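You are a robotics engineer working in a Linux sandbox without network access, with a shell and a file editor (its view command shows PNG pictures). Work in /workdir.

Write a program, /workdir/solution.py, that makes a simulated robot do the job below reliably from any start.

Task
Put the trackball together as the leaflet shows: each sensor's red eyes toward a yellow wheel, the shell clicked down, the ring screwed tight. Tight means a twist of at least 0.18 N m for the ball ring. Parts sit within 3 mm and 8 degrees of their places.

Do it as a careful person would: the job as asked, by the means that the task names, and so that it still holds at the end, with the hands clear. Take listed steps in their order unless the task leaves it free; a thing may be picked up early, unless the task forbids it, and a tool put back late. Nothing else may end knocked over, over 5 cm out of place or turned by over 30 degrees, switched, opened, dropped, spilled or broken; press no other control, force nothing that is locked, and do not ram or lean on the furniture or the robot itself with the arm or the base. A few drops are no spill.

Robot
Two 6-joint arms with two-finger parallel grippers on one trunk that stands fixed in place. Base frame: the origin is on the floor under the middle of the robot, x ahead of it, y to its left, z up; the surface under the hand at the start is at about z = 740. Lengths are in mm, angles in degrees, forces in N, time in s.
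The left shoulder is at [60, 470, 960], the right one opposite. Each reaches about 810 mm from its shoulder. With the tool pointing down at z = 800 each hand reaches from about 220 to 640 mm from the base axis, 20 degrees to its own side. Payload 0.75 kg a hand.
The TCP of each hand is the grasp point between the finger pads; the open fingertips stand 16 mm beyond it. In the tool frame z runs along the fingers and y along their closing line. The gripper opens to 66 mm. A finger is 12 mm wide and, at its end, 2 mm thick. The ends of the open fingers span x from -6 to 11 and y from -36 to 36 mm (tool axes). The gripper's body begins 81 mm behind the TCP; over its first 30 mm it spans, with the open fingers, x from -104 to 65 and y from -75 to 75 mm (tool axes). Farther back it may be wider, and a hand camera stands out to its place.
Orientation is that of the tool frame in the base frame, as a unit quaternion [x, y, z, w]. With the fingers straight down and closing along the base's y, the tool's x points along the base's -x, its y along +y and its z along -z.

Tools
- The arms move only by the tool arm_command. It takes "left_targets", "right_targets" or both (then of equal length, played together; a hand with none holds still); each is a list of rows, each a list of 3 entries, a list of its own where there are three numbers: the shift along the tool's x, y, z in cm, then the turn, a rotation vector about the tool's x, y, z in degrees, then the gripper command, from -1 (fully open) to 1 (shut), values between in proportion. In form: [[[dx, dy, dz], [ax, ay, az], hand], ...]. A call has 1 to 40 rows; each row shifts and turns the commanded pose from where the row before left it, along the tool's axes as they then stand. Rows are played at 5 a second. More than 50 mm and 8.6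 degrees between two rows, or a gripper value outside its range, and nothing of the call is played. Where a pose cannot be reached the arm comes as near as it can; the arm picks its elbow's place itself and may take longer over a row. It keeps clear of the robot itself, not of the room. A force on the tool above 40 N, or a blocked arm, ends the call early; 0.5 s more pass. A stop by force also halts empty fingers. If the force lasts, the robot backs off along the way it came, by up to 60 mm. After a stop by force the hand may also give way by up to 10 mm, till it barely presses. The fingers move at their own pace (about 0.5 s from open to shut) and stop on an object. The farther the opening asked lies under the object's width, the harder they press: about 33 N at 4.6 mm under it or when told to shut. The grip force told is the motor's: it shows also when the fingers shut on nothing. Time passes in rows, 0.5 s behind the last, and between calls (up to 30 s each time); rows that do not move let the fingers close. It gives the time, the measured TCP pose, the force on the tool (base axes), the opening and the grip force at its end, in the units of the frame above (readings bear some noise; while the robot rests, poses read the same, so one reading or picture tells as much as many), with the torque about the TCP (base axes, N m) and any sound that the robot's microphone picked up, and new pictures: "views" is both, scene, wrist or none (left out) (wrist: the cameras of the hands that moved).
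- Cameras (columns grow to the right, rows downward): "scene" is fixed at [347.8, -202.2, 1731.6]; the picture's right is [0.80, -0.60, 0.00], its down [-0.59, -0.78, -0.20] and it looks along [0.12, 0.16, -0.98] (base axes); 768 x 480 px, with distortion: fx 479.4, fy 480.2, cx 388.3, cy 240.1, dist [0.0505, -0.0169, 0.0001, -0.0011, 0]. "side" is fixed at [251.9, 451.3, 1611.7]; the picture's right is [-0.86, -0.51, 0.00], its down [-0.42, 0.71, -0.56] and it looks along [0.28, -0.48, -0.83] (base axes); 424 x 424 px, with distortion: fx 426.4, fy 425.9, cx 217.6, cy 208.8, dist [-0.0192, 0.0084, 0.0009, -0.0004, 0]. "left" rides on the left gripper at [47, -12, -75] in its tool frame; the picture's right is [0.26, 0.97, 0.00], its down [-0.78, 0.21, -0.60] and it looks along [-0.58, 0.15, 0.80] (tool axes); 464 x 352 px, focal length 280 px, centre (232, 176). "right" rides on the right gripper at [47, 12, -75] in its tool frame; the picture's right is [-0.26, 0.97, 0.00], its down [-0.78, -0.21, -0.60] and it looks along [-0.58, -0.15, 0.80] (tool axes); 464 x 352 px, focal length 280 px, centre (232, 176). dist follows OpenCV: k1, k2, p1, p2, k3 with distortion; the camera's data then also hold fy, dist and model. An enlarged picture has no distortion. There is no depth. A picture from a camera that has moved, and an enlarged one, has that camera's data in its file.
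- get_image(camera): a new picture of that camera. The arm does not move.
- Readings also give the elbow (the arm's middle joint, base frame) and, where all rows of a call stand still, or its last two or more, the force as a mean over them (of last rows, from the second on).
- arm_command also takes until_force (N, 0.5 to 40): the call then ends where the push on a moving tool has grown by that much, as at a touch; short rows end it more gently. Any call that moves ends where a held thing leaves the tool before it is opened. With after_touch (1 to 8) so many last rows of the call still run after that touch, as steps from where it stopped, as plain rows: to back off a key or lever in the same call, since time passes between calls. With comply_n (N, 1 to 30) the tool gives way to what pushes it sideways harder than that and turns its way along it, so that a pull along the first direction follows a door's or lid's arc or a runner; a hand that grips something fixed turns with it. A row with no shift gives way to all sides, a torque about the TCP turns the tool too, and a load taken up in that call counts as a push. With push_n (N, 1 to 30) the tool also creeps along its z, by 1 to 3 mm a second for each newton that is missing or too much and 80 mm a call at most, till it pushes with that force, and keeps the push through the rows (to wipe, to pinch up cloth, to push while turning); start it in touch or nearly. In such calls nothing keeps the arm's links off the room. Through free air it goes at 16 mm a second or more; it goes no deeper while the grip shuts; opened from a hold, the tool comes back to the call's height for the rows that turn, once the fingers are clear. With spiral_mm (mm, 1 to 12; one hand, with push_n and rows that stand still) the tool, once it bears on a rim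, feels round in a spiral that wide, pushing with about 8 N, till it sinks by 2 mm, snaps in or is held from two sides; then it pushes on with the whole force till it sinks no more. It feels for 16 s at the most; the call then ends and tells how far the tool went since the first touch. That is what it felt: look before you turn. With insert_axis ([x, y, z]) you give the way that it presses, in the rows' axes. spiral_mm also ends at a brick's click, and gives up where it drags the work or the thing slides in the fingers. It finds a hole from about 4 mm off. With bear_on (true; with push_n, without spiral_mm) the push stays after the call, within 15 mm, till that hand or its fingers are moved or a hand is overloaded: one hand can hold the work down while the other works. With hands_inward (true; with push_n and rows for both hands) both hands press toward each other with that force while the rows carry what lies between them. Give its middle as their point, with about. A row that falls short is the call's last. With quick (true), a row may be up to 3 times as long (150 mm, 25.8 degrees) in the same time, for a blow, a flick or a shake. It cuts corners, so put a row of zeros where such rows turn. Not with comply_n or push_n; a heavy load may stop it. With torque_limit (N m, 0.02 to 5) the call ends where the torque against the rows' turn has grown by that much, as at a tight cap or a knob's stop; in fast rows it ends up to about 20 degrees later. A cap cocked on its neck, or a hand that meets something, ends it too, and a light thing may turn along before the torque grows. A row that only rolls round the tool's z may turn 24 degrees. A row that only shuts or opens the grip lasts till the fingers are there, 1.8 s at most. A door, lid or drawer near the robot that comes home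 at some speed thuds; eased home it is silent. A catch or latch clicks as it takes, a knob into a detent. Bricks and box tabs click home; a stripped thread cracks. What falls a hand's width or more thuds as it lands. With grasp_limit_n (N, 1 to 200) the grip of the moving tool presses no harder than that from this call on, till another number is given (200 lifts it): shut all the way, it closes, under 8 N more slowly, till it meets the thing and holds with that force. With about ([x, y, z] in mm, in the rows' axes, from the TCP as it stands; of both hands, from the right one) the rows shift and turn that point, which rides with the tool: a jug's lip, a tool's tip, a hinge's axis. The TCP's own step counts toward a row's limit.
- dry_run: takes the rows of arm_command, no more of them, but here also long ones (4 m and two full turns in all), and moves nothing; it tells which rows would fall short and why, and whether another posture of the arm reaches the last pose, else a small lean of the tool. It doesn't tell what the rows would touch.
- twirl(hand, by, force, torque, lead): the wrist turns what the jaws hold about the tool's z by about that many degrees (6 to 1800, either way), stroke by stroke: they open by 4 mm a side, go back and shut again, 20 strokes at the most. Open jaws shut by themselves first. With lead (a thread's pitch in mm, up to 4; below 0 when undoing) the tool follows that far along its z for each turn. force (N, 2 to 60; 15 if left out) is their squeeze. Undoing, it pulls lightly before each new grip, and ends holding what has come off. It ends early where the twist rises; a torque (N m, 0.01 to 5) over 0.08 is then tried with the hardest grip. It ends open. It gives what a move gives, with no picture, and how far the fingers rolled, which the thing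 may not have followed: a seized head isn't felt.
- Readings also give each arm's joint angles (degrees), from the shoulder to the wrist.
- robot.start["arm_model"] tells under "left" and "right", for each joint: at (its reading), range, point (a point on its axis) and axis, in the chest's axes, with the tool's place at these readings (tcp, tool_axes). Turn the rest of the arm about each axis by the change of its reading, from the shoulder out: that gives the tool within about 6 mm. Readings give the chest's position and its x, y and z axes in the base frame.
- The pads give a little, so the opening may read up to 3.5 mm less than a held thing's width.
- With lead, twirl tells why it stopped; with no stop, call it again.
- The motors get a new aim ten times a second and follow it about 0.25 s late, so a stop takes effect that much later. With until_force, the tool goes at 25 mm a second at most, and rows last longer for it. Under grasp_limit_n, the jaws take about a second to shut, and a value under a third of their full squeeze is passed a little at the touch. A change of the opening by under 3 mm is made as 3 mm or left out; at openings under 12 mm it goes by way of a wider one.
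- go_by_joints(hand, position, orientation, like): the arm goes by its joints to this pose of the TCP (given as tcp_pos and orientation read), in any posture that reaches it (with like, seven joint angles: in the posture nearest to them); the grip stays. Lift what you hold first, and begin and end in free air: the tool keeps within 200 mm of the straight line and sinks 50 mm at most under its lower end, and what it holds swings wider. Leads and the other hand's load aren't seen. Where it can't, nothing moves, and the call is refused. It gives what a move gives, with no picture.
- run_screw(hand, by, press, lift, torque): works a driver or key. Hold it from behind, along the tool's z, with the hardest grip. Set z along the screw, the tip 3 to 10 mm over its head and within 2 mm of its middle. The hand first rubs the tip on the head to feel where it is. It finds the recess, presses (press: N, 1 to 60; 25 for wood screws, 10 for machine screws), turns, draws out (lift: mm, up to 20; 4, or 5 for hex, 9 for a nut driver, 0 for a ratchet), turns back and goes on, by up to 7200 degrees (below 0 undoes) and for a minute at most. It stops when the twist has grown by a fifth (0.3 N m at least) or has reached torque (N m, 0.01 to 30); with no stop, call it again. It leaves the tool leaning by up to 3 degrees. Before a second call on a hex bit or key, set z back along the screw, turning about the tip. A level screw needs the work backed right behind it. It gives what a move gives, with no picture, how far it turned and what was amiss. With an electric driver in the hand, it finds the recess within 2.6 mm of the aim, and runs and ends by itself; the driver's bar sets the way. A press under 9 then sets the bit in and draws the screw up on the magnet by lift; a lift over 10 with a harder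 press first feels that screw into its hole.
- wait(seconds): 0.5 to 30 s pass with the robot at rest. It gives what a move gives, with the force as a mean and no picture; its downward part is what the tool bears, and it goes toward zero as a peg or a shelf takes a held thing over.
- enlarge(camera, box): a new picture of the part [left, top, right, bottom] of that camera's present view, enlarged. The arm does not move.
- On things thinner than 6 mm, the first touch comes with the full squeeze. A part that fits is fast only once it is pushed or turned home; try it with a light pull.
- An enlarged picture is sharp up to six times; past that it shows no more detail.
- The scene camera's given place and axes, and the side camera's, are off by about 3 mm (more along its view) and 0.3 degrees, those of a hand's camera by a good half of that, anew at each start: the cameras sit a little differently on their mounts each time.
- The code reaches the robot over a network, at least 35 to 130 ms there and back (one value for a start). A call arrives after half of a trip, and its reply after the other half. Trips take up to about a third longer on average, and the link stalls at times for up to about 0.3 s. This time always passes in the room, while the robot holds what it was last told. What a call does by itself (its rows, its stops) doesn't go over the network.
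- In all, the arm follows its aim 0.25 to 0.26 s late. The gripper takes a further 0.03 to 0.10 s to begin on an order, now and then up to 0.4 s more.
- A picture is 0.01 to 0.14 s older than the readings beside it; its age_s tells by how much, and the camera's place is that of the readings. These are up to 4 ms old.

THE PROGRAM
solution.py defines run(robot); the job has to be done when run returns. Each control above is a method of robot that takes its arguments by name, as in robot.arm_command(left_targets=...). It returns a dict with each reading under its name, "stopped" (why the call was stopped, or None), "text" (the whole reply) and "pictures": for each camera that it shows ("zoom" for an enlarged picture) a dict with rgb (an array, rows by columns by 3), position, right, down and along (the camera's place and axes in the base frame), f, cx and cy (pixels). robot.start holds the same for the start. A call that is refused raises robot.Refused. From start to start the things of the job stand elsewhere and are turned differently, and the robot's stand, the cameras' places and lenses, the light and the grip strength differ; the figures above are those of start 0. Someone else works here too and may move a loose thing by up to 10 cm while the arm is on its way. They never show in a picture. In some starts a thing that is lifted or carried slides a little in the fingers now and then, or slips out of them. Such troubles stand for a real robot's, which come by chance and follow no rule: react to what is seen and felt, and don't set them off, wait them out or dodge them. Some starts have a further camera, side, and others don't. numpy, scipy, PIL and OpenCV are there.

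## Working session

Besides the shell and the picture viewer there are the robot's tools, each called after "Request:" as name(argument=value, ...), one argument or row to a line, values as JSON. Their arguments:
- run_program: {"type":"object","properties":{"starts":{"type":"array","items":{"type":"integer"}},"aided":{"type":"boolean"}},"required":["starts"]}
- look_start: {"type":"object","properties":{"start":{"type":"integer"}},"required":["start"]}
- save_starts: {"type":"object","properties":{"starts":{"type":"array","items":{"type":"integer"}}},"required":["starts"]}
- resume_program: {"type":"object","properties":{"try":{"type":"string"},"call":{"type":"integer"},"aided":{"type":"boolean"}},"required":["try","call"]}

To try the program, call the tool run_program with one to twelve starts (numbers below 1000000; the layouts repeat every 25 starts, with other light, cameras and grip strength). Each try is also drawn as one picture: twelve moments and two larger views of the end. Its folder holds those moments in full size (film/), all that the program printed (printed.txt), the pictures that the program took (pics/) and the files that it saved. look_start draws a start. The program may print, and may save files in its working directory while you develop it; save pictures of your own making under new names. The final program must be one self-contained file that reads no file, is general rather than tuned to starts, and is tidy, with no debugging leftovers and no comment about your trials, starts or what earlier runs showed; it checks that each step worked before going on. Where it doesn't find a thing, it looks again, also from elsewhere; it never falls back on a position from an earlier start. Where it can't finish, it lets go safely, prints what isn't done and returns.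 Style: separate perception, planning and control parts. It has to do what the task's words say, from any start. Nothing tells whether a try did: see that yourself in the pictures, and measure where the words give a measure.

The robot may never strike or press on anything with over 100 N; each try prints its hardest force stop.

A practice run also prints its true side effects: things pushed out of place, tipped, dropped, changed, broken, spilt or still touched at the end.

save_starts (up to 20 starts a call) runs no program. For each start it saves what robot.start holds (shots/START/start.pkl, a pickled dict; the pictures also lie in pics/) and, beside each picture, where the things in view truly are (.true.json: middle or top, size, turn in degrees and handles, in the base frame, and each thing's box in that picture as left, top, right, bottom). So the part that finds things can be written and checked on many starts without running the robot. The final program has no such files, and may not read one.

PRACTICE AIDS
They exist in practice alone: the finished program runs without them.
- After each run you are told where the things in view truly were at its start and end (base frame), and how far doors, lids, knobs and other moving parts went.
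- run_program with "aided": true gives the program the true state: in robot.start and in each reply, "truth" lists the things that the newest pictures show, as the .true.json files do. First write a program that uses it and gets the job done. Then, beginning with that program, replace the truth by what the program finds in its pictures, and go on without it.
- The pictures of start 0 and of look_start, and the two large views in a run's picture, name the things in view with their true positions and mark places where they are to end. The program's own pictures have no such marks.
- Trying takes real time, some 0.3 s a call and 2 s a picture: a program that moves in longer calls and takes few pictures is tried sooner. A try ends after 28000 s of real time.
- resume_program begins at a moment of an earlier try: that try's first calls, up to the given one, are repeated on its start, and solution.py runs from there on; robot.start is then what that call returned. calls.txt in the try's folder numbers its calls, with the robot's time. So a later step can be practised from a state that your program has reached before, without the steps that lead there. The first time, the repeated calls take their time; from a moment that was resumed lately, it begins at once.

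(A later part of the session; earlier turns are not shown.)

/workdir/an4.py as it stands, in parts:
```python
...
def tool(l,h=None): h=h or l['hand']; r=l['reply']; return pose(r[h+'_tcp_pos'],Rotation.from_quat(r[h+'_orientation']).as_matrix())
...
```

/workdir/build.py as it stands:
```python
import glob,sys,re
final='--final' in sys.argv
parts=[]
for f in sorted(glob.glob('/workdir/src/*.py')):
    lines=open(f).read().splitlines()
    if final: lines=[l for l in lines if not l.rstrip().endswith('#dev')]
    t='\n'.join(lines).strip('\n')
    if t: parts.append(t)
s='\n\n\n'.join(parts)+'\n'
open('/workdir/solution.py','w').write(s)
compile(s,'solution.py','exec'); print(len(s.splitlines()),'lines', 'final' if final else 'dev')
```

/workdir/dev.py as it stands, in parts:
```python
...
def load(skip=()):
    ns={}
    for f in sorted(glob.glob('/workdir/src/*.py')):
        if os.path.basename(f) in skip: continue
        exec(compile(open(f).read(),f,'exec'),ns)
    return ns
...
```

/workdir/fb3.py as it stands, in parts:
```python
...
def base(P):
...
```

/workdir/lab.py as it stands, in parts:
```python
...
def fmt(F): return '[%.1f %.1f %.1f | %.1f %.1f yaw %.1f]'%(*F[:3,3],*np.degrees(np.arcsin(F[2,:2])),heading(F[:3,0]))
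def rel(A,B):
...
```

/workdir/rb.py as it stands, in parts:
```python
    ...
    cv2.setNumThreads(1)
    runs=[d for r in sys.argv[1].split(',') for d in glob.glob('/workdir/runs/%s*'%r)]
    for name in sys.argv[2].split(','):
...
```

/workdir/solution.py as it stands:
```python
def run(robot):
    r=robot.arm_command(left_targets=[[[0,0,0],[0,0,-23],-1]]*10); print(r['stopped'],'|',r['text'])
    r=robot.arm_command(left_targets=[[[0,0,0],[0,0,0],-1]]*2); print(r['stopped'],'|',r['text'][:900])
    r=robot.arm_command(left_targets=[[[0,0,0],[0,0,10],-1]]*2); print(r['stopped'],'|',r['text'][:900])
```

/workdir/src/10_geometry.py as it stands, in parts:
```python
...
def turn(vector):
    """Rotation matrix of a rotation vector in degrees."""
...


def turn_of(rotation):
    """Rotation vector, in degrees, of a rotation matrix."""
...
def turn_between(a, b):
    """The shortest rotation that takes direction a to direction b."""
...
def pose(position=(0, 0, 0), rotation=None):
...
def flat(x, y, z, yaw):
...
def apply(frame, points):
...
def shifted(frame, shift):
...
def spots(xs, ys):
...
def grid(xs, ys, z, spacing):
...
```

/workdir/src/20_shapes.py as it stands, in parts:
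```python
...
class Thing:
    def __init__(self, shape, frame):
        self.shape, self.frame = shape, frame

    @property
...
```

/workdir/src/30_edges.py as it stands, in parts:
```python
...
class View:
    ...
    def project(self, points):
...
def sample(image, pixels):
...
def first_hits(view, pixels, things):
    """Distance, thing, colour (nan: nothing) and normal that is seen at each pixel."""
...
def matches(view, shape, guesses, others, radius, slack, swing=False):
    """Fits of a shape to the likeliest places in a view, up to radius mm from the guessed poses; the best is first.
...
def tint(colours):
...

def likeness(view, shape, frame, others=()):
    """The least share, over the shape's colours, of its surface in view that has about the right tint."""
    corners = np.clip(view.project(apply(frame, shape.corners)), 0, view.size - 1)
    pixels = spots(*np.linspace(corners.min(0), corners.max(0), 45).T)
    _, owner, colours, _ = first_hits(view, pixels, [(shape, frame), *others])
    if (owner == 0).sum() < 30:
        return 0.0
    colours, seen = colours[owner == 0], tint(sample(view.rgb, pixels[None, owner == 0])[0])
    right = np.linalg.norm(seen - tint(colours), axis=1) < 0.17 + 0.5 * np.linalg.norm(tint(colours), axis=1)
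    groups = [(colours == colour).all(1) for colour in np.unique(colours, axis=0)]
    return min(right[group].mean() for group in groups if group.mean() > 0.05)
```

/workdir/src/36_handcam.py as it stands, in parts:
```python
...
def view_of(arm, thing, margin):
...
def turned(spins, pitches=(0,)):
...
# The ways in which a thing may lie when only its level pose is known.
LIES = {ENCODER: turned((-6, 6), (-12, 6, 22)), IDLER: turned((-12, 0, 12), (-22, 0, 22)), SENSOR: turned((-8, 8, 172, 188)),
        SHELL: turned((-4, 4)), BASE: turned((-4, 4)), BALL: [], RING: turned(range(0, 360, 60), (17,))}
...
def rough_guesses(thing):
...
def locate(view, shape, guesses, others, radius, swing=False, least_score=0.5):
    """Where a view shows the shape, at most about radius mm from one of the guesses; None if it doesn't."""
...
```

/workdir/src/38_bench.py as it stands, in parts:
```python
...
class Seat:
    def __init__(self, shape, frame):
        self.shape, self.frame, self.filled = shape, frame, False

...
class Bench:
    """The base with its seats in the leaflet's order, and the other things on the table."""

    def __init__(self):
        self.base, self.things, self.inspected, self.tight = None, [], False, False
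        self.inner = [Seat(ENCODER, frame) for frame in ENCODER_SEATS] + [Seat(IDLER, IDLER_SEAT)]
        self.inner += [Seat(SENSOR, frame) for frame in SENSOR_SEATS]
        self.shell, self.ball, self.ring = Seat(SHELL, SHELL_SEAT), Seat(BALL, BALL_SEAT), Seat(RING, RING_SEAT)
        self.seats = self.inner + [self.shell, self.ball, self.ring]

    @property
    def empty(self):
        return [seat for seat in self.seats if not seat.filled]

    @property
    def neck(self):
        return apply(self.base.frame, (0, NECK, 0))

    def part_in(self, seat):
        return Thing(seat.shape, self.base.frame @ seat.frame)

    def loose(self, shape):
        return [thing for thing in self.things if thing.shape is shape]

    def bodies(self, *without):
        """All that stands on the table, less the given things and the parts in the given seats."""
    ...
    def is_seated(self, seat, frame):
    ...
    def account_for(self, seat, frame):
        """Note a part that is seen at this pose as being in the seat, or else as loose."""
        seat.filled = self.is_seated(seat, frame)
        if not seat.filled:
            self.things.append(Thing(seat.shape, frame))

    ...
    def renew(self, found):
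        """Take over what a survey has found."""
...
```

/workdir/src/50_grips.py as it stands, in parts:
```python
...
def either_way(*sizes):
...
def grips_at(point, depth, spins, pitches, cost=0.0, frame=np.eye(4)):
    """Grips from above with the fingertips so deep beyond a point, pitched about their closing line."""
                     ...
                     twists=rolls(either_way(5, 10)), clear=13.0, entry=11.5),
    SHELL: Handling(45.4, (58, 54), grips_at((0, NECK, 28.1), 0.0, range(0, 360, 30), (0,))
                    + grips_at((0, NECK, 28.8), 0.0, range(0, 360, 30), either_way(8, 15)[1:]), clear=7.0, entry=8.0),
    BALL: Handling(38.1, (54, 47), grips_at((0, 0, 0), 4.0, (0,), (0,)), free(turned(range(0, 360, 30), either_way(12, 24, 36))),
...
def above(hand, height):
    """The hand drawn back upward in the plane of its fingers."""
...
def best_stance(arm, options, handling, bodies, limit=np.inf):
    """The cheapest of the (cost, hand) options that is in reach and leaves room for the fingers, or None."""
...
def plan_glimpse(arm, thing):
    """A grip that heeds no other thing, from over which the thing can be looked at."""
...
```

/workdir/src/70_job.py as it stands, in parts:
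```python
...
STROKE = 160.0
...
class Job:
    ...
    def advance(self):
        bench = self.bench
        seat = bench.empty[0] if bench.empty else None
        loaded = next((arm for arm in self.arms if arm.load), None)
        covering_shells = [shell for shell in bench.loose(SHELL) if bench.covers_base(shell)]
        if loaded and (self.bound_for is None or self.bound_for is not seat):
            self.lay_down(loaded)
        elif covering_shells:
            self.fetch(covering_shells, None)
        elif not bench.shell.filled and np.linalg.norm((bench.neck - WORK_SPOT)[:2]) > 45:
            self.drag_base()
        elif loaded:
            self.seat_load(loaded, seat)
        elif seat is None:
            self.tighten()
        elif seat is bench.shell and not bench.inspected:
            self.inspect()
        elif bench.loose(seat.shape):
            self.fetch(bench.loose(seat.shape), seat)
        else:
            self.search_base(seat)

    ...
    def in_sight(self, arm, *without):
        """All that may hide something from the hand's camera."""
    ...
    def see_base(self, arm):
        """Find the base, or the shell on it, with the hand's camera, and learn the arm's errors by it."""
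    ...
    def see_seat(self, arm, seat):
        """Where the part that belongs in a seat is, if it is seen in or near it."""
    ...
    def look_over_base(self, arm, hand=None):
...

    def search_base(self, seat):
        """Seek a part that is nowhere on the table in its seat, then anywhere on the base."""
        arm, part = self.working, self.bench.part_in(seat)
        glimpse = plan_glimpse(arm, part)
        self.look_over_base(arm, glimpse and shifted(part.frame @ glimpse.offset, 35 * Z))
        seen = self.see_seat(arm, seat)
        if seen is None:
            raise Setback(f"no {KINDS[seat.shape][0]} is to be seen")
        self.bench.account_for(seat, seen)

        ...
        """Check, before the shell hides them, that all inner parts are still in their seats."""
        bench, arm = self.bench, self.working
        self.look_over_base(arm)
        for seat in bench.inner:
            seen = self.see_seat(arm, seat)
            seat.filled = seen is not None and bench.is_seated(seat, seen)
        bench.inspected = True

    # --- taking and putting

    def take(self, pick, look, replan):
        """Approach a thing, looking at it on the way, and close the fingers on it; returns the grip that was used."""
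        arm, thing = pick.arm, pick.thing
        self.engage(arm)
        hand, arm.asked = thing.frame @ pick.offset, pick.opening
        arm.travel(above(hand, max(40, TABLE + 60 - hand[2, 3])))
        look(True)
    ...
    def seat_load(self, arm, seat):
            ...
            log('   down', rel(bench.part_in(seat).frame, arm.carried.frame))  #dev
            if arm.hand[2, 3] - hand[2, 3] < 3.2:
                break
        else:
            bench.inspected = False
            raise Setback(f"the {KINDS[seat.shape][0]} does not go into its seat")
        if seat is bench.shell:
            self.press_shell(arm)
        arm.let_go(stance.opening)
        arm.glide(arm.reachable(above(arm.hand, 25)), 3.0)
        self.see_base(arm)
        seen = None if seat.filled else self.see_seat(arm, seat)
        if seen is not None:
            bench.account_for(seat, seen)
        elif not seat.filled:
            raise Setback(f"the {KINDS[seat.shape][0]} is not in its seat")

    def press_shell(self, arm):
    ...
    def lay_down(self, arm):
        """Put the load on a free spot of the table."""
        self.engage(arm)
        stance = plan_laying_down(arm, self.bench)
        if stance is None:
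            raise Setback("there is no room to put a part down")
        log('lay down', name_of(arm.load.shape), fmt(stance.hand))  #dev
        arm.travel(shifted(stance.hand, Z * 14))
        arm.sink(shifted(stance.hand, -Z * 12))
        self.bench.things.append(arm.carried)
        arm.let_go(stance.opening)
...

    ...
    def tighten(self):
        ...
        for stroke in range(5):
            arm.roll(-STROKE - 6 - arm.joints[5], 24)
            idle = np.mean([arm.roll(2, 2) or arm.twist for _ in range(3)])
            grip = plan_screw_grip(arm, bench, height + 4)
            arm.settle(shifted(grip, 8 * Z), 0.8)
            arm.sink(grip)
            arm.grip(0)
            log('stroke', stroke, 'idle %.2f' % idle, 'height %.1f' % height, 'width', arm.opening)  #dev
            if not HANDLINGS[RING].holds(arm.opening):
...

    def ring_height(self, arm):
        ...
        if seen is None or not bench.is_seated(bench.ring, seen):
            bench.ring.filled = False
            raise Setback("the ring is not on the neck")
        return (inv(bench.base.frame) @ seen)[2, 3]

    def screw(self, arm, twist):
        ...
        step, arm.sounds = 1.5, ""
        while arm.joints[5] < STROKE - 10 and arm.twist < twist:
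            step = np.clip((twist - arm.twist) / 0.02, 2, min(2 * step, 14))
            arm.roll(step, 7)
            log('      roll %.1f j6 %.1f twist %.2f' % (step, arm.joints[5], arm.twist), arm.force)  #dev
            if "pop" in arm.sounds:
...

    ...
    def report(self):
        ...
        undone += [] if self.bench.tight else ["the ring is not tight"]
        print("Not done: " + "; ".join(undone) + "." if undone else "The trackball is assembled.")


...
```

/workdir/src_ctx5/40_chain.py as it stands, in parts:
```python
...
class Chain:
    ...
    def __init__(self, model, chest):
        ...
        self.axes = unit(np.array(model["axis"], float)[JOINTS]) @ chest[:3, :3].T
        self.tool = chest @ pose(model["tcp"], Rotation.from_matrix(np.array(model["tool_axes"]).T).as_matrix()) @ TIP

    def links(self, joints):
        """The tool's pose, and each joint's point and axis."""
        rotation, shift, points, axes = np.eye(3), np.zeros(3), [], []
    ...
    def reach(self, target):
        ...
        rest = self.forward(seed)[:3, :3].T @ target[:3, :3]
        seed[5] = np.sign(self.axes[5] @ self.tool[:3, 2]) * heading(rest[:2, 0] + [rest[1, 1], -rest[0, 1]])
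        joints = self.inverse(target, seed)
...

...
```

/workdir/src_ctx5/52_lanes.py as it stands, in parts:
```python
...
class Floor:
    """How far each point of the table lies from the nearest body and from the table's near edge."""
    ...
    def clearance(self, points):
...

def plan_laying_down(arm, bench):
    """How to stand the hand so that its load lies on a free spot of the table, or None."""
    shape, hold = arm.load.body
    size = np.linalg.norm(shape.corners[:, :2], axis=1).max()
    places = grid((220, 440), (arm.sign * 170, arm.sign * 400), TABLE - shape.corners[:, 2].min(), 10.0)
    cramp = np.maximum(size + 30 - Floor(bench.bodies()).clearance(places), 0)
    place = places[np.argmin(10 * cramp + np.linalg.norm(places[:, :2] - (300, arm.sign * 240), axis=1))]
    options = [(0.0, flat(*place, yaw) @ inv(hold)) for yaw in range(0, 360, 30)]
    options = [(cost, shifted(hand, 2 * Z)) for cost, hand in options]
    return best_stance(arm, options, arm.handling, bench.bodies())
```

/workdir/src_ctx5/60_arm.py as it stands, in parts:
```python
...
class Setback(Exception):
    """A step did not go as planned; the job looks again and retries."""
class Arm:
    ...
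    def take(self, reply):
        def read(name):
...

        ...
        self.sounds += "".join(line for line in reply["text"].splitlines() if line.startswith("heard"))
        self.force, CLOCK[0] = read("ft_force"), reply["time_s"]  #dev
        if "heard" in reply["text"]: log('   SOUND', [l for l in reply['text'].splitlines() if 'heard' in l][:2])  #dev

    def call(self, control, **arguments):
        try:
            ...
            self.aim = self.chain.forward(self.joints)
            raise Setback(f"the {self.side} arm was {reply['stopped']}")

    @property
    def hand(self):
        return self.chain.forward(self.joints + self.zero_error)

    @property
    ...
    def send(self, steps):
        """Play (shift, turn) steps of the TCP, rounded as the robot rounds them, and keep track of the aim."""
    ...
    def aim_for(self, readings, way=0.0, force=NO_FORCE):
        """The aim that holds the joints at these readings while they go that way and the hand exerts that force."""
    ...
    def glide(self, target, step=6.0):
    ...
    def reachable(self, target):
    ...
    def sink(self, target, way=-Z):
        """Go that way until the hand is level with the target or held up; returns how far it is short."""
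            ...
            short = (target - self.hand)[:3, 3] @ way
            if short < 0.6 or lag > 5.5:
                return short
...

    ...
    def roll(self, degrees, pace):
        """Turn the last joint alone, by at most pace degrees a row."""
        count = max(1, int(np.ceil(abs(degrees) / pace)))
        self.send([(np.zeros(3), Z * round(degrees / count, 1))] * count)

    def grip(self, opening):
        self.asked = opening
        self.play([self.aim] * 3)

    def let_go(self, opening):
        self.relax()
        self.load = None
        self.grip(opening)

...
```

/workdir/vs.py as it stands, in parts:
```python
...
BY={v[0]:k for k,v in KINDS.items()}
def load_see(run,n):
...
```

Request:
run_program(
  starts=[1],
)

```text
start 1: the program ran to its end; ended at 4 s after 3 calls; force stops 0; side effects: none; picture: runs/040_start1/film.png
truly, at the start (base frame, mm): trackball base middle [494.0, 50.0, 752.0], turned -100.0 degrees; encoder roller middle [515.0, 258.0, 763.0], turned -90.0 degrees; sensor board middle [502.0, 168.0, 762.0], turned -90.0 degrees; encoder roller middle [373.0, 187.0, 748.0], turned 88.0 degrees; sensor board middle [428.0, 168.0, 762.0], turned -90.0 degrees; idler roller middle [375.0, 277.0, 746.0], turned 96.0 degrees; tracker ball middle [534.0, -254.0, 769.0], turned -131.0 degrees; trackball shell middle [403.0, -99.0, 765.0], turned -80.0 degrees; ball ring middle [384.0, -208.0, 755.0], turned 18.0 degrees; shell holder middle [458.0, -160.0, 754.0], turned -80.0 degrees; roller holder middle [470.0, 220.0, 754.0], turned -90.0 degrees
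truly, at the end (base frame, mm): trackball base middle [494.0, 50.0, 752.0], turned -100.0 degrees; encoder roller middle [515.0, 258.0, 763.0], turned -90.0 degrees; sensor board middle [502.0, 168.0, 762.0], turned -90.0 degrees; encoder roller middle [373.0, 187.0, 748.0], turned 88.0 degrees; sensor board middle [428.0, 168.0, 762.0], turned -90.0 degrees; idler roller middle [375.0, 277.0, 746.0], turned 96.0 degrees; tracker ball middle [534.0, -254.0, 769.0], turned -131.0 degrees; trackball shell middle [403.0, -99.0, 765.0], turned -80.0 degrees; ball ring middle [384.0, -208.0, 755.0], turned 18.0 degrees; shell holder middle [458.0, -160.0, 754.0], turned -80.0 degrees; roller holder middle [470.0, 220.0, 754.0], turned -90.0 degrees
n: [0.841, -0.54, -0.01, -0.004]
left_ft_force: [1.2, -3.3, 1.4]
left_wrist_torque: [0.05, 0.08, -0.05]
left_gripper_width: 66.1
left_grip_force: 0.0
left_joint angles: [60.4, 16.1, 0.0, 70.3, 0.1, 94.8, 175.0]
left_elbow: [129.1, 348.1, 1232.0]
left hand out of reach, approached as far as the arm can: row 6 (row 6: joint 6 at its end (1 is at the shoulder); short by 0.0 mm and 23.0 degrees)
right_tcp_pos: [273.4, -95.3, 1067.5]
right_orientation: [-0.002, 1.0, -0.01, -0.005]
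right_ft_force: [0.0, 1.4, 0.8]
right_wrist_torque: [-0.06, 0.01, 0.02]
right_gripper_width: 66.1
right_grip_force: 0.1
right_joint angles: [60.3, 15.5, 0.0, 68.0, 0.0, 97.8, 60.0]
right_elbow: [128.1, -351.1, 1233.0]
left joints allow a turn about the tool's z of: [350.0, 0.0]
chest position: [0.1, -0.1, 959.8]
chest axes: [[1.0, 0.0, 0.0], [0.0, 1.0, 0.0], [0.0, 0.0, 1.0]]
None | time_s: 2.8
left_tcp_pos: [274.8, 90.8, 1050.8]
left_orientation: [0.842, -0.539, -0.009, -0.004]
left_ft_force: [0.6, -2.1, 1.3]
left_mean force: [1.69, -2.63, 1.26]
left_wrist_torque: [-0.01, 0.03, -0.1]
left_gripper_width: 66.1
left_grip_force: 0.2
left_joint angles: [60.4, 16.1, 0.0, 70.3, 0.1, 94.7, 175.1]
left_elbow: [129.1, 348.1, 1232.0]
right_tcp_pos: [273.4, -95.3, 1067.5]
right_orientation: [-0.002, 1.0, -0.01, -0.005]
right_ft_force: [0.9, 1.2, 1.2]
right_mean force: [0.59, 1.31, 0.98]
right_wrist_torque: [-0.04, 0.0, 0.01]
right_gripper_width: 66.1
right_grip_force: 0.1
right_joint angles: [60.3, 15.5, 0.0, 68.0, 0.0, 97.8, 60.0]
right_elbow: [128.1, -351.1, 1233.0]
left joints allow a turn about the tool's z of: [350.0, 0.0]
chest position: [0.1, -0.1, 959.8]
chest axes: [[1.0, 0.0, 0.0], [0.0, 1.0, 0.0], [0.0, 0.0, 1.0]]
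None | time_s: 3.8
left_tcp_pos: [274.1, 91.4, 1050.9]
left_orientation: [0.741, -0.672, -0.012, -0.003]
left_ft_force: [-0.1, 0.9, -0.9]
left_wrist_torque: [0.08, -0.01, 0.1]
left_gripper_width: 66.1
left_grip_force: 0.1
left_joint angles: [60.4, 16.1, 0.0, 70.3, 0.2, 94.9, 156.0]
left_elbow: [129.1, 348.1, 1232.0]
right_tcp_pos: [273.4, -95.3, 1067.4]
right_orientation: [-0.002, 1.0, -0.01, -0.005]
right_ft_force: [-0.3, 1.8, 1.6]
right_wrist_torque: [-0.08, 0.02, -0.01]
right_gripper_width: 66.1
right_grip_force: 0.0
right_joint angles: [60.3, 15.5, 0.0, 68.0, 0.0, 97.7, 60.0]
right_elbow: [128.1, -351.1, 1233.0]
left joints allow a turn about the tool's z of: [330.0, -20.0]
chest position: [0.1, -0.1, 959.8]
chest axes: [[1.0, 0.0, 0.0], [0.0, 1.0, 0.0], [0.0, 0.0, 1.0]]
```

```bash
cd /workdir && cp -r src src_ctx6 && python - <<'E'
import re
def sub(f,a,b,n=1):
    p='/workdir/src/'+f; s=open(p).read(); assert s.count(a)>=1,(f,a); 
    if n==1: assert s.count(a)==1,(f,a,s.count(a))
    open(p,'w').write(s.replace(a,b))
open('/workdir/ed.py','w').write('''def sub(f,a,b,n=1):
    p='/workdir/src/'+f; s=open(p).read(); assert s.count(a)>=1,(f,a)
    if n==1: assert s.count(a)==1,(f,a,s.count(a))
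    open(p,'w').write(s.replace(a,b))
def block(f,start,end,new):
    p='/workdir/src/'+f; s=open(p).read(); assert s.count(start)==1,(f,start,s.count(start)); i=s.index(start); j=s.index(end,i+1) if end else len(s)
    open(p,'w').write(s[:i]+new+s[j:])
''')
from ed import *
# colour cast
block('30_edges.py','def likeness(',None,'''def likeness(view, shape, frame, others=()):
    """The least share, over the shape's colours, of its surface in view that has about the right tint."""
    corners = np.clip(view.project(apply(frame, shape.corners)), 0, view.size - 1)
    pixels = spots(*np.linspace(corners.min(0), corners.max(0), 45).T)
    _, owner, colours, _ = first_hits(view, pixels, [(shape, frame), *others])
    if (owner == 0).sum() < 30:
        return 0.0
    misses, vividness = tint(sample(view.rgb, pixels[None])[0]) - tint(colours), np.linalg.norm(tint(colours), axis=1)
    cast = np.clip(np.median(misses[vividness < 0.1], 0), -0.2, 0.2) if (vividness < 0.1).sum() > 30 else 0.0
    right = np.linalg.norm(misses - cast, axis=1) < 0.17 + 0.5 * vividness
    groups = [(colours == colour).all(1) & (owner == 0) for colour in np.unique(colours[owner == 0], axis=0)]
    return min(right[group].mean() for group in groups if group.sum() > 0.05 * (owner == 0).sum())
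''')
sub('36_handcam.py','SENSOR: turned((-8, 8, 172, 188)),','SENSOR: turned((-5, 5, 175, 185), (-10, 0, 10)),')
# arm
sub('60_arm.py','''        self.force, CLOCK[0] = read("ft_force"), reply["time_s"]  #dev
''','''        self.force = read("ft_force")
        CLOCK[0] = reply["time_s"]  #dev
''')
sub('60_arm.py','''            raise Setback(f"the {self.side} arm was {reply['stopped']}")
''','''            raise Setback(f"the {self.side} arm was {reply['stopped']}")
        if "out of reach" in reply["text"]:
            log(reply["text"])  #dev
            self.aim = self.aim_for(self.joints)
            raise Setback(f"the {self.side} arm fell short")
''')
sub('60_arm.py','''    @property
    def carried(self):''','''    @property
    def rolled(self):
        """The last joint's angle, counted about the tool's z."""
        return self.joints[5] * self.chain.roll_sign

    @property
    def carried(self):''')
sub('40_chain.py','''as_matrix()) @ TIP

''','''as_matrix()) @ TIP
        self.roll_sign = np.sign(self.axes[5] @ self.tool[:3, 2])

''')
sub('40_chain.py','np.sign(self.axes[5] @ self.tool[:3, 2]) * heading','self.roll_sign * heading')
sub('60_arm.py','if short < 0.6 or lag > 5.5:','if short < 0.6 or lag > (5.5 if self.force[2] > 5.5 else 10):')
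sub('60_arm.py','''        self.send([(np.zeros(3), Z * round(degrees / count, 1))] * count)
''','''        self.send([(np.zeros(3), Z * round(degrees / count, 1))] * count)

    def idle_twist(self):
        """What the twist reads while the empty hand rolls on by a few degrees."""
        readings = []
        for _ in range(3):
            self.roll(2, 2)
            readings.append(self.twist)
        return np.mean(readings)
''')
sub('70_job.py','''            arm.roll(-STROKE - 6 - arm.joints[5], 24)
            idle = np.mean([arm.roll(2, 2) or arm.twist for _ in range(3)])
''','''            arm.roll(-STROKE - 6 - arm.rolled, 24)
            idle = arm.idle_twist()
''')
sub('70_job.py','''            arm.sink(grip)
            arm.grip(0)
''','''            if arm.sink(grip) < 3.0:
                arm.grip(0)
''')
sub('70_job.py','while arm.joints[5] < STROKE - 10','while arm.rolled < STROKE - 10')
sub('70_job.py',"(step, arm.joints[5], arm.twist)","(step, arm.rolled, arm.twist)")
# deeper grip on the neck
sub('50_grips.py','''grips_at((0, NECK, 28.1), 0.0, range(0, 360, 30), (0,))
                    + grips_at((0, NECK, 28.8), 0.0, range(0, 360, 30), either_way(8, 15)[1:]), clear=7.0, entry=8.0),''','''grips_at((0, NECK, 27.2), 0.0, range(0, 360, 30), (0,))
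                    + grips_at((0, NECK, 27.9), 0.0, range(0, 360, 30), either_way(8, 15)[1:]), clear=8.0, entry=8.0),''')
# doubtful seats
sub('38_bench.py','self.shape, self.frame, self.filled = shape, frame, False','self.shape, self.frame = shape, frame\n        self.filled = self.doubtful = False')
sub('38_bench.py','''        seat.filled = self.is_seated(seat, frame)
        if not seat.filled:
''','''        seat.filled, seat.doubtful = frame is not None and self.is_seated(seat, frame), False
        if frame is not None and not seat.filled:
''')
sub('38_bench.py','"""Note a part that is seen at this pose as being in the seat, or else as loose."""','"""Note a part that is seen at this pose (None: not at all) as being in the seat, or else as loose."""')
sub('70_job.py','''        elif seat is bench.shell and not bench.inspected:''','''        elif seat.doubtful:
            self.check_seat(seat)
        elif seat is bench.shell and not bench.inspected:''')
block('70_job.py','    def search_base(self, seat):','    # --- taking and putting','''    def check_seat(self, seat):
        """Look at a seat from where its part shows best."""
        arm, part = self.working, self.bench.part_in(seat)
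        glimpse = plan_glimpse(arm, part)
        self.look_over_base(arm, glimpse and shifted(part.frame @ glimpse.offset, 35 * Z))
        self.bench.account_for(seat, self.see_seat(arm, seat))

    def search_base(self, seat):
        """Seek a part that is nowhere on the table in its seat, then anywhere on the base."""
        bench, arm = self.bench, self.working
        self.check_seat(seat)
        for spin in (0, 70, -70):
            if seat.filled or bench.loose(seat.shape):
                return
            self.look_over_base(arm, pose(bench.neck + 90 * Z, turn(Z * spin) @ DOWN))
            seen = find_on(view_of(arm, bench.base, 15), seat.shape, bench.base, self.in_sight(arm))
            if seen is not None:
                bench.account_for(seat, seen)
                return
        raise Setback(f"no {KINDS[seat.shape][0]} is to be seen")

    def inspect(self):
        """Check, before the shell hides them, that all inner parts are still in their seats."""
        bench, arm = self.bench, self.working
        self.look_over_base(arm)
        for seat in bench.inner:
            seen = self.see_seat(arm, seat)
            seat.filled = seen is not None and bench.is_seated(seat, seen)
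            seat.doubtful = not seat.filled
        bench.inspected = True

''')
sub('70_job.py','''        arm.let_go(stance.opening)
        arm.glide(arm.reachable(above(arm.hand, 25)), 3.0)
        self.see_base(arm)
        seen = None if seat.filled else self.see_seat(arm, seat)
        if seen is not None:
            bench.account_for(seat, seen)
        elif not seat.filled:
            raise Setback(f"the {KINDS[seat.shape][0]} is not in its seat")
''','''        seat.doubtful = not seat.filled
        arm.let_go(stance.opening)
        arm.glide(arm.reachable(above(arm.hand, 25)), 3.0)
        self.see_base(arm)
        if seat.doubtful:
            seen = self.see_seat(arm, seat)
            if seen is None:
                raise Setback(f"the {KINDS[seat.shape][0]} is not seen in its seat")
            bench.account_for(seat, seen)
''')
sub('70_job.py','''            bench.ring.filled = False
''','''            bench.ring.filled, bench.ring.doubtful = False, True
''')
open('/workdir/src/36_handcam.py','a').write('''

def find_on(view, shape, base, others):
    """Where a view shows the shape lying anywhere on the base, or None."""
    height = 16 + KINDS[shape][3]
    guesses = [base.frame @ flat(0, 0, height, yaw) for yaw in range(0, 360, 15 if shape is not BALL else 360)]
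    rough = matches(view, shape, guesses, [], 80, (10, 10, 10, 15, 15, 15))
    fits = [locate(view, shape, rough_guesses(Thing(shape, fit.frame)), others, 10, least_score=0.65) for fit in rough[:4]]
    taken = [frame[:3, 3] for other, frame in others if other is shape]
    return next((fit for fit in fits if fit is not None and all(np.linalg.norm(fit[:3, 3] - place) > 8 for place in taken)), None)
''')
block('52_lanes.py','def plan_laying_down(',None,'''def plan_laying_down(arm, bench):
    """How to stand the hand so that its load lies, as level as may be, on a free spot of the table; or None."""
    shape, hold = arm.load.body
    size = np.linalg.norm(shape.corners[:, :2], axis=1).max()
    places = grid((220, 440), (arm.sign * 170, arm.sign * 400), TABLE, 10.0)
    cramp = np.maximum(size + 30 - Floor(bench.bodies()).clearance(places), 0)
    place = places[np.argmin(10 * cramp + np.linalg.norm(places[:, :2] - (300, arm.sign * 240), axis=1))]
    righting = turn_of(turn_between(inv(hold)[:3, 2], -Z))
    options = []
    for yaw, share in itertools.product(range(0, 360, 30), (0, 0.35, 0.7, 1)):
        lying = pose(place, turn(Z * yaw) @ turn(share * righting))
        lying = shifted(lying, Z * (TABLE + 2 - apply(lying, shape.corners)[:, 2].min()))
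        options.append((2 * share * np.linalg.norm(righting), lying @ inv(hold)))
    return best_stance(arm, options, arm.handling, bench.bodies())
''')
E
export OMP_NUM_THREADS=1 OPENBLAS_NUM_THREADS=1
python tl.py runs/039_start104 11 13 22 27 | cut -c1-120; python tl.py runs/039_start110 46 49 62 | cut -c1-120;  python tl.py runs/039_start109 64 | cut -c1-120; grep -n 'see#4[0-9]\|Setback' runs/039_start104/printed.txt | sed -n '8,30p' | cut -c1-150
```

```text
 11 encoder  r5  s0.91 l0.94 /1 n343 new (-0.16 -0.05 0.41 | -0.0 0.6 0.2)  vs old (0.00 0.00 0.00 | 0.0 0.0 0.0) 0.1s
 13 encoder  r4  s0.89 l0.91 /1 n369 new (0.46 0.24 -0.54 | 0.0 -0.4 0.3)  vs old (0.00 0.00 0.00 | 0.0 0.0 0.0) 0.1s
 22 encoder  r5  s0.88 l0.66 /1 n255 new (0.15 -0.04 0.80 | 0.0 0.4 0.5)  vs old (0.00 0.00 0.00 | 0.0 0.0 0.0) 0.1s
 27 encoder  r5  s0.70 l0.55 /2 n248 new (-0.24 0.02 2.63 | 0.0 3.6 1.5)  vs old (0.00 0.00 0.00 | 0.0 0.0 0.0) 0.1s
 46 sensor   r18 s0.50 l0.00 /5 n135 new (-9.65 -1.13 -6.39 | 0.6 8.1 -0.2)  vs old (0.00 0.00 0.00 | 0.0 0.0 0.0) 0.4s 
 49 sensor   r18 s0.83 l0.93 /5 n287 new (0.33 -0.01 0.44 | 17.2 8.2 -177.7)  vs old (0.00 0.00 0.00 | 0.0 0.0 0.0) 0.4s
 62 sensor   r12 s0.81 l0.00 /5 n322 new (-2.33 -8.02 3.25 | 2.3 3.6 -0.0)  vs old (0.00 0.00 0.00 | 0.0 0.0 0.0) 0.4s N
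 64 sensor   r12 s0.79 l0.00 /5 n 47 new (7.12 -8.89 2.56 | -4.4 0.5 172.6)  vs old (0.00 0.00 0.00 | 0.0 0.0 0.0) 0.2s 
143: 465   see#41 encoder roller r5 s0.68 l0.54 /3 n260 (-0.71 0.75 3.78 | -0.6 5.7 1.5)
144:Setback: the left hand does not come to rest at its place.
148: 505   see#42 base r30 s0.79 l0.68 /3 n358 (0.54 0.31 -0.11 | 0.0 0.2 0.1)
150: 507   see#43 base r12 s0.69 l0.72 /2 n330 (-0.24 0.04 0.26 | -0.1 0.2 0.2)
152: 507   see#44 encoder roller r5 s0.70 l0.60 /3 n251 (0.58 -0.32 -1.34 | 0.3 5.1 -1.1)
153:Setback: the encoder roller cannot be seated as it is held.
156:Setback: there is no room to put a part down.
159:Setback: there is no room to put a part down.
162:Setback: there is no room to put a part down.
165:Setback: there is no room to put a part down.
168:Setback: there is no room to put a part down.
171:Setback: there is no room to put a part down.
172:Setback: there is no room to put a part down.
```

```bash
cd /workdir && export OMP_NUM_THREADS=1 OPENBLAS_NUM_THREADS=1 && cat > t1.py <<'E'
from vs import *
NS['note']=lambda view,shape,guesses,others,f,radius,swing,text: print('   ',text,f.count,rel(guesses[0],f.frame))
for n in (46,49):
    v,sh,g,o,fit,r,sw=load_see('runs/039_start110',n); t=time.time()
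    locate(v,sh,rough_guesses(Thing(sh,g[0])),o,r); print(time.time()-t)
v,sh,g,o,fit,r,sw=load_see('runs/039_start104',44)
class Rb: pass
rb=Rb(); rb.start=pickle.load(open('shots/4/start.pkl','rb')); a=Arm(rb,'left')
hand=o[0][1]; a.load=Thing(ENCODER,inv(hand)@fit); a.handling=HANDLINGS[ENCODER]; print(a.load.frame.round(2))
FOUND=pickle.load(open('found.pkl','rb')); b=Bench(); b.renew([Thing(BY[n],f) for n,f in FOUND[4]])
st=plan_laying_down(a,b); print(st and (st.cost,fmt(st.hand),fmt(st.hand@a.load.frame)))
for run,n in (('runs/039_start101',49),('runs/039_start110',57),('runs/039_start109',57)):
    v,sh,g,o,fit,r,sw=load_see(run,n); assert sh is BASE
    for shape in (ENCODER,IDLER,SENSOR,BALL,RING):
        k=[i for i,(s,f) in enumerate(o) if s is shape and np.linalg.norm((f-fit)[:2,3])<60]
        oo=[x for i,x in enumerate(o) if not k or i!=k[0]]+[(BASE,fit)]
        NS['note']=lambda *a: None
        t=time.time(); res=find_on(v,shape,Thing(BASE,fit),oo)
        print(run,KINDS[shape][0],None if res is None else rel(o[k[0]][1],res) if k else 'FALSE','%.1fs'%(time.time()-t))
E
python t1.py
```

```text
    s0.82 l0.81 /8 289 (1.26 -0.01 -0.01 | -5.3 -0.0 179.5)
0.7140040397644043
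    s0.80 l0.93 /8 336 (0.21 -1.12 1.02 | -17.9 0.7 179.0)
0.830352783203125
[[  0.69  -0.01   0.73  -7.64]
 [ -0.01  -1.    -0.     0.23]
 [  0.73  -0.    -0.69 -15.77]
 [  0.     0.     0.     1.  ]]
(np.float64(50.10496643440646), '[289.1 249.6 743.1 | 30.3 -0.2 yaw 119.5]', '[296.5 237.1 752.9 | -16.3 0.0 yaw 120.0]')
runs/039_start101 encoder roller None 3.5s
runs/039_start101 idler roller (0.09 0.12 -0.20 | -1.7 -1.1 179.9) 3.2s
runs/039_start101 sensor None 4.2s
runs/039_start101 ball None 0.6s
runs/039_start101 ring None 4.9s
runs/039_start110 encoder roller (-10.55 2.79 -2.05 | -0.9 5.6 2.9) 3.6s
runs/039_start110 idler roller (-0.47 3.33 -3.02 | -0.3 -10.5 -179.3) 2.3s
runs/039_start110 sensor None 2.8s
runs/039_start110 ball None 0.5s
runs/039_start110 ring None 4.4s
runs/039_start109 encoder roller None 3.6s
runs/039_start109 idler roller (-2.02 2.04 -0.53 | -2.1 1.7 -0.0) 3.4s
runs/039_start109 sensor None 4.2s
runs/039_start109 ball None 0.6s
runs/039_start109 ring None 5.0s
```

```bash
cd /workdir && python build.py
cat > rl.py <<'E'
# digest of runs: python rl.py 041
import sys,glob,re
for d in sorted(glob.glob('/workdir/runs/%s*'%sys.argv[1]),key=lambda d:int(d.split('start')[1])):
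    L=open(d+'/printed.txt').read().splitlines(); t=0; out=[]; last=''
    for i,l in enumerate(L):
        m=re.match(r' *(\d+) ',l)
        if m: t=int(m.group(1))
        if re.match(r' *\d+ (pick|seat|lay|stroke)',l): last=' '.join(l.split()[1:4])
        if l.startswith(('Setback','Not done','Traceback')) or 'Error' in l: out.append('  %d [%s] %s'%(t,last,l[:130]))
        if ' lay down' in l: out.append('  %d %s'%(t,last))
        if ' down (' in l and 'ball' not in last and float(l.split('(')[1].split()[2])>3.2: out.append('  %d [%s] blocked %s'%(t,last,l[l.index('('):]))
        if 'SOUND' in l and 'snap' not in l: out.append('  %d [%s] %s'%(t,last,l[l.index('SOUND'):]))
    tw=[l.split('twist')[1].split()[0] for l in L if ' twist ' in l][-3:]; idle=[l.split('idle')[1].split()[0] for l in L if ' idle ' in l]
    print(d.split('/')[-1],t,'s',L[-1][:30],'idle',idle,'twist',tw); print('\n'.join(out[:int(sys.argv[2]) if len(sys.argv)>2 else 10]))
E
```

```text
2012 lines dev
```

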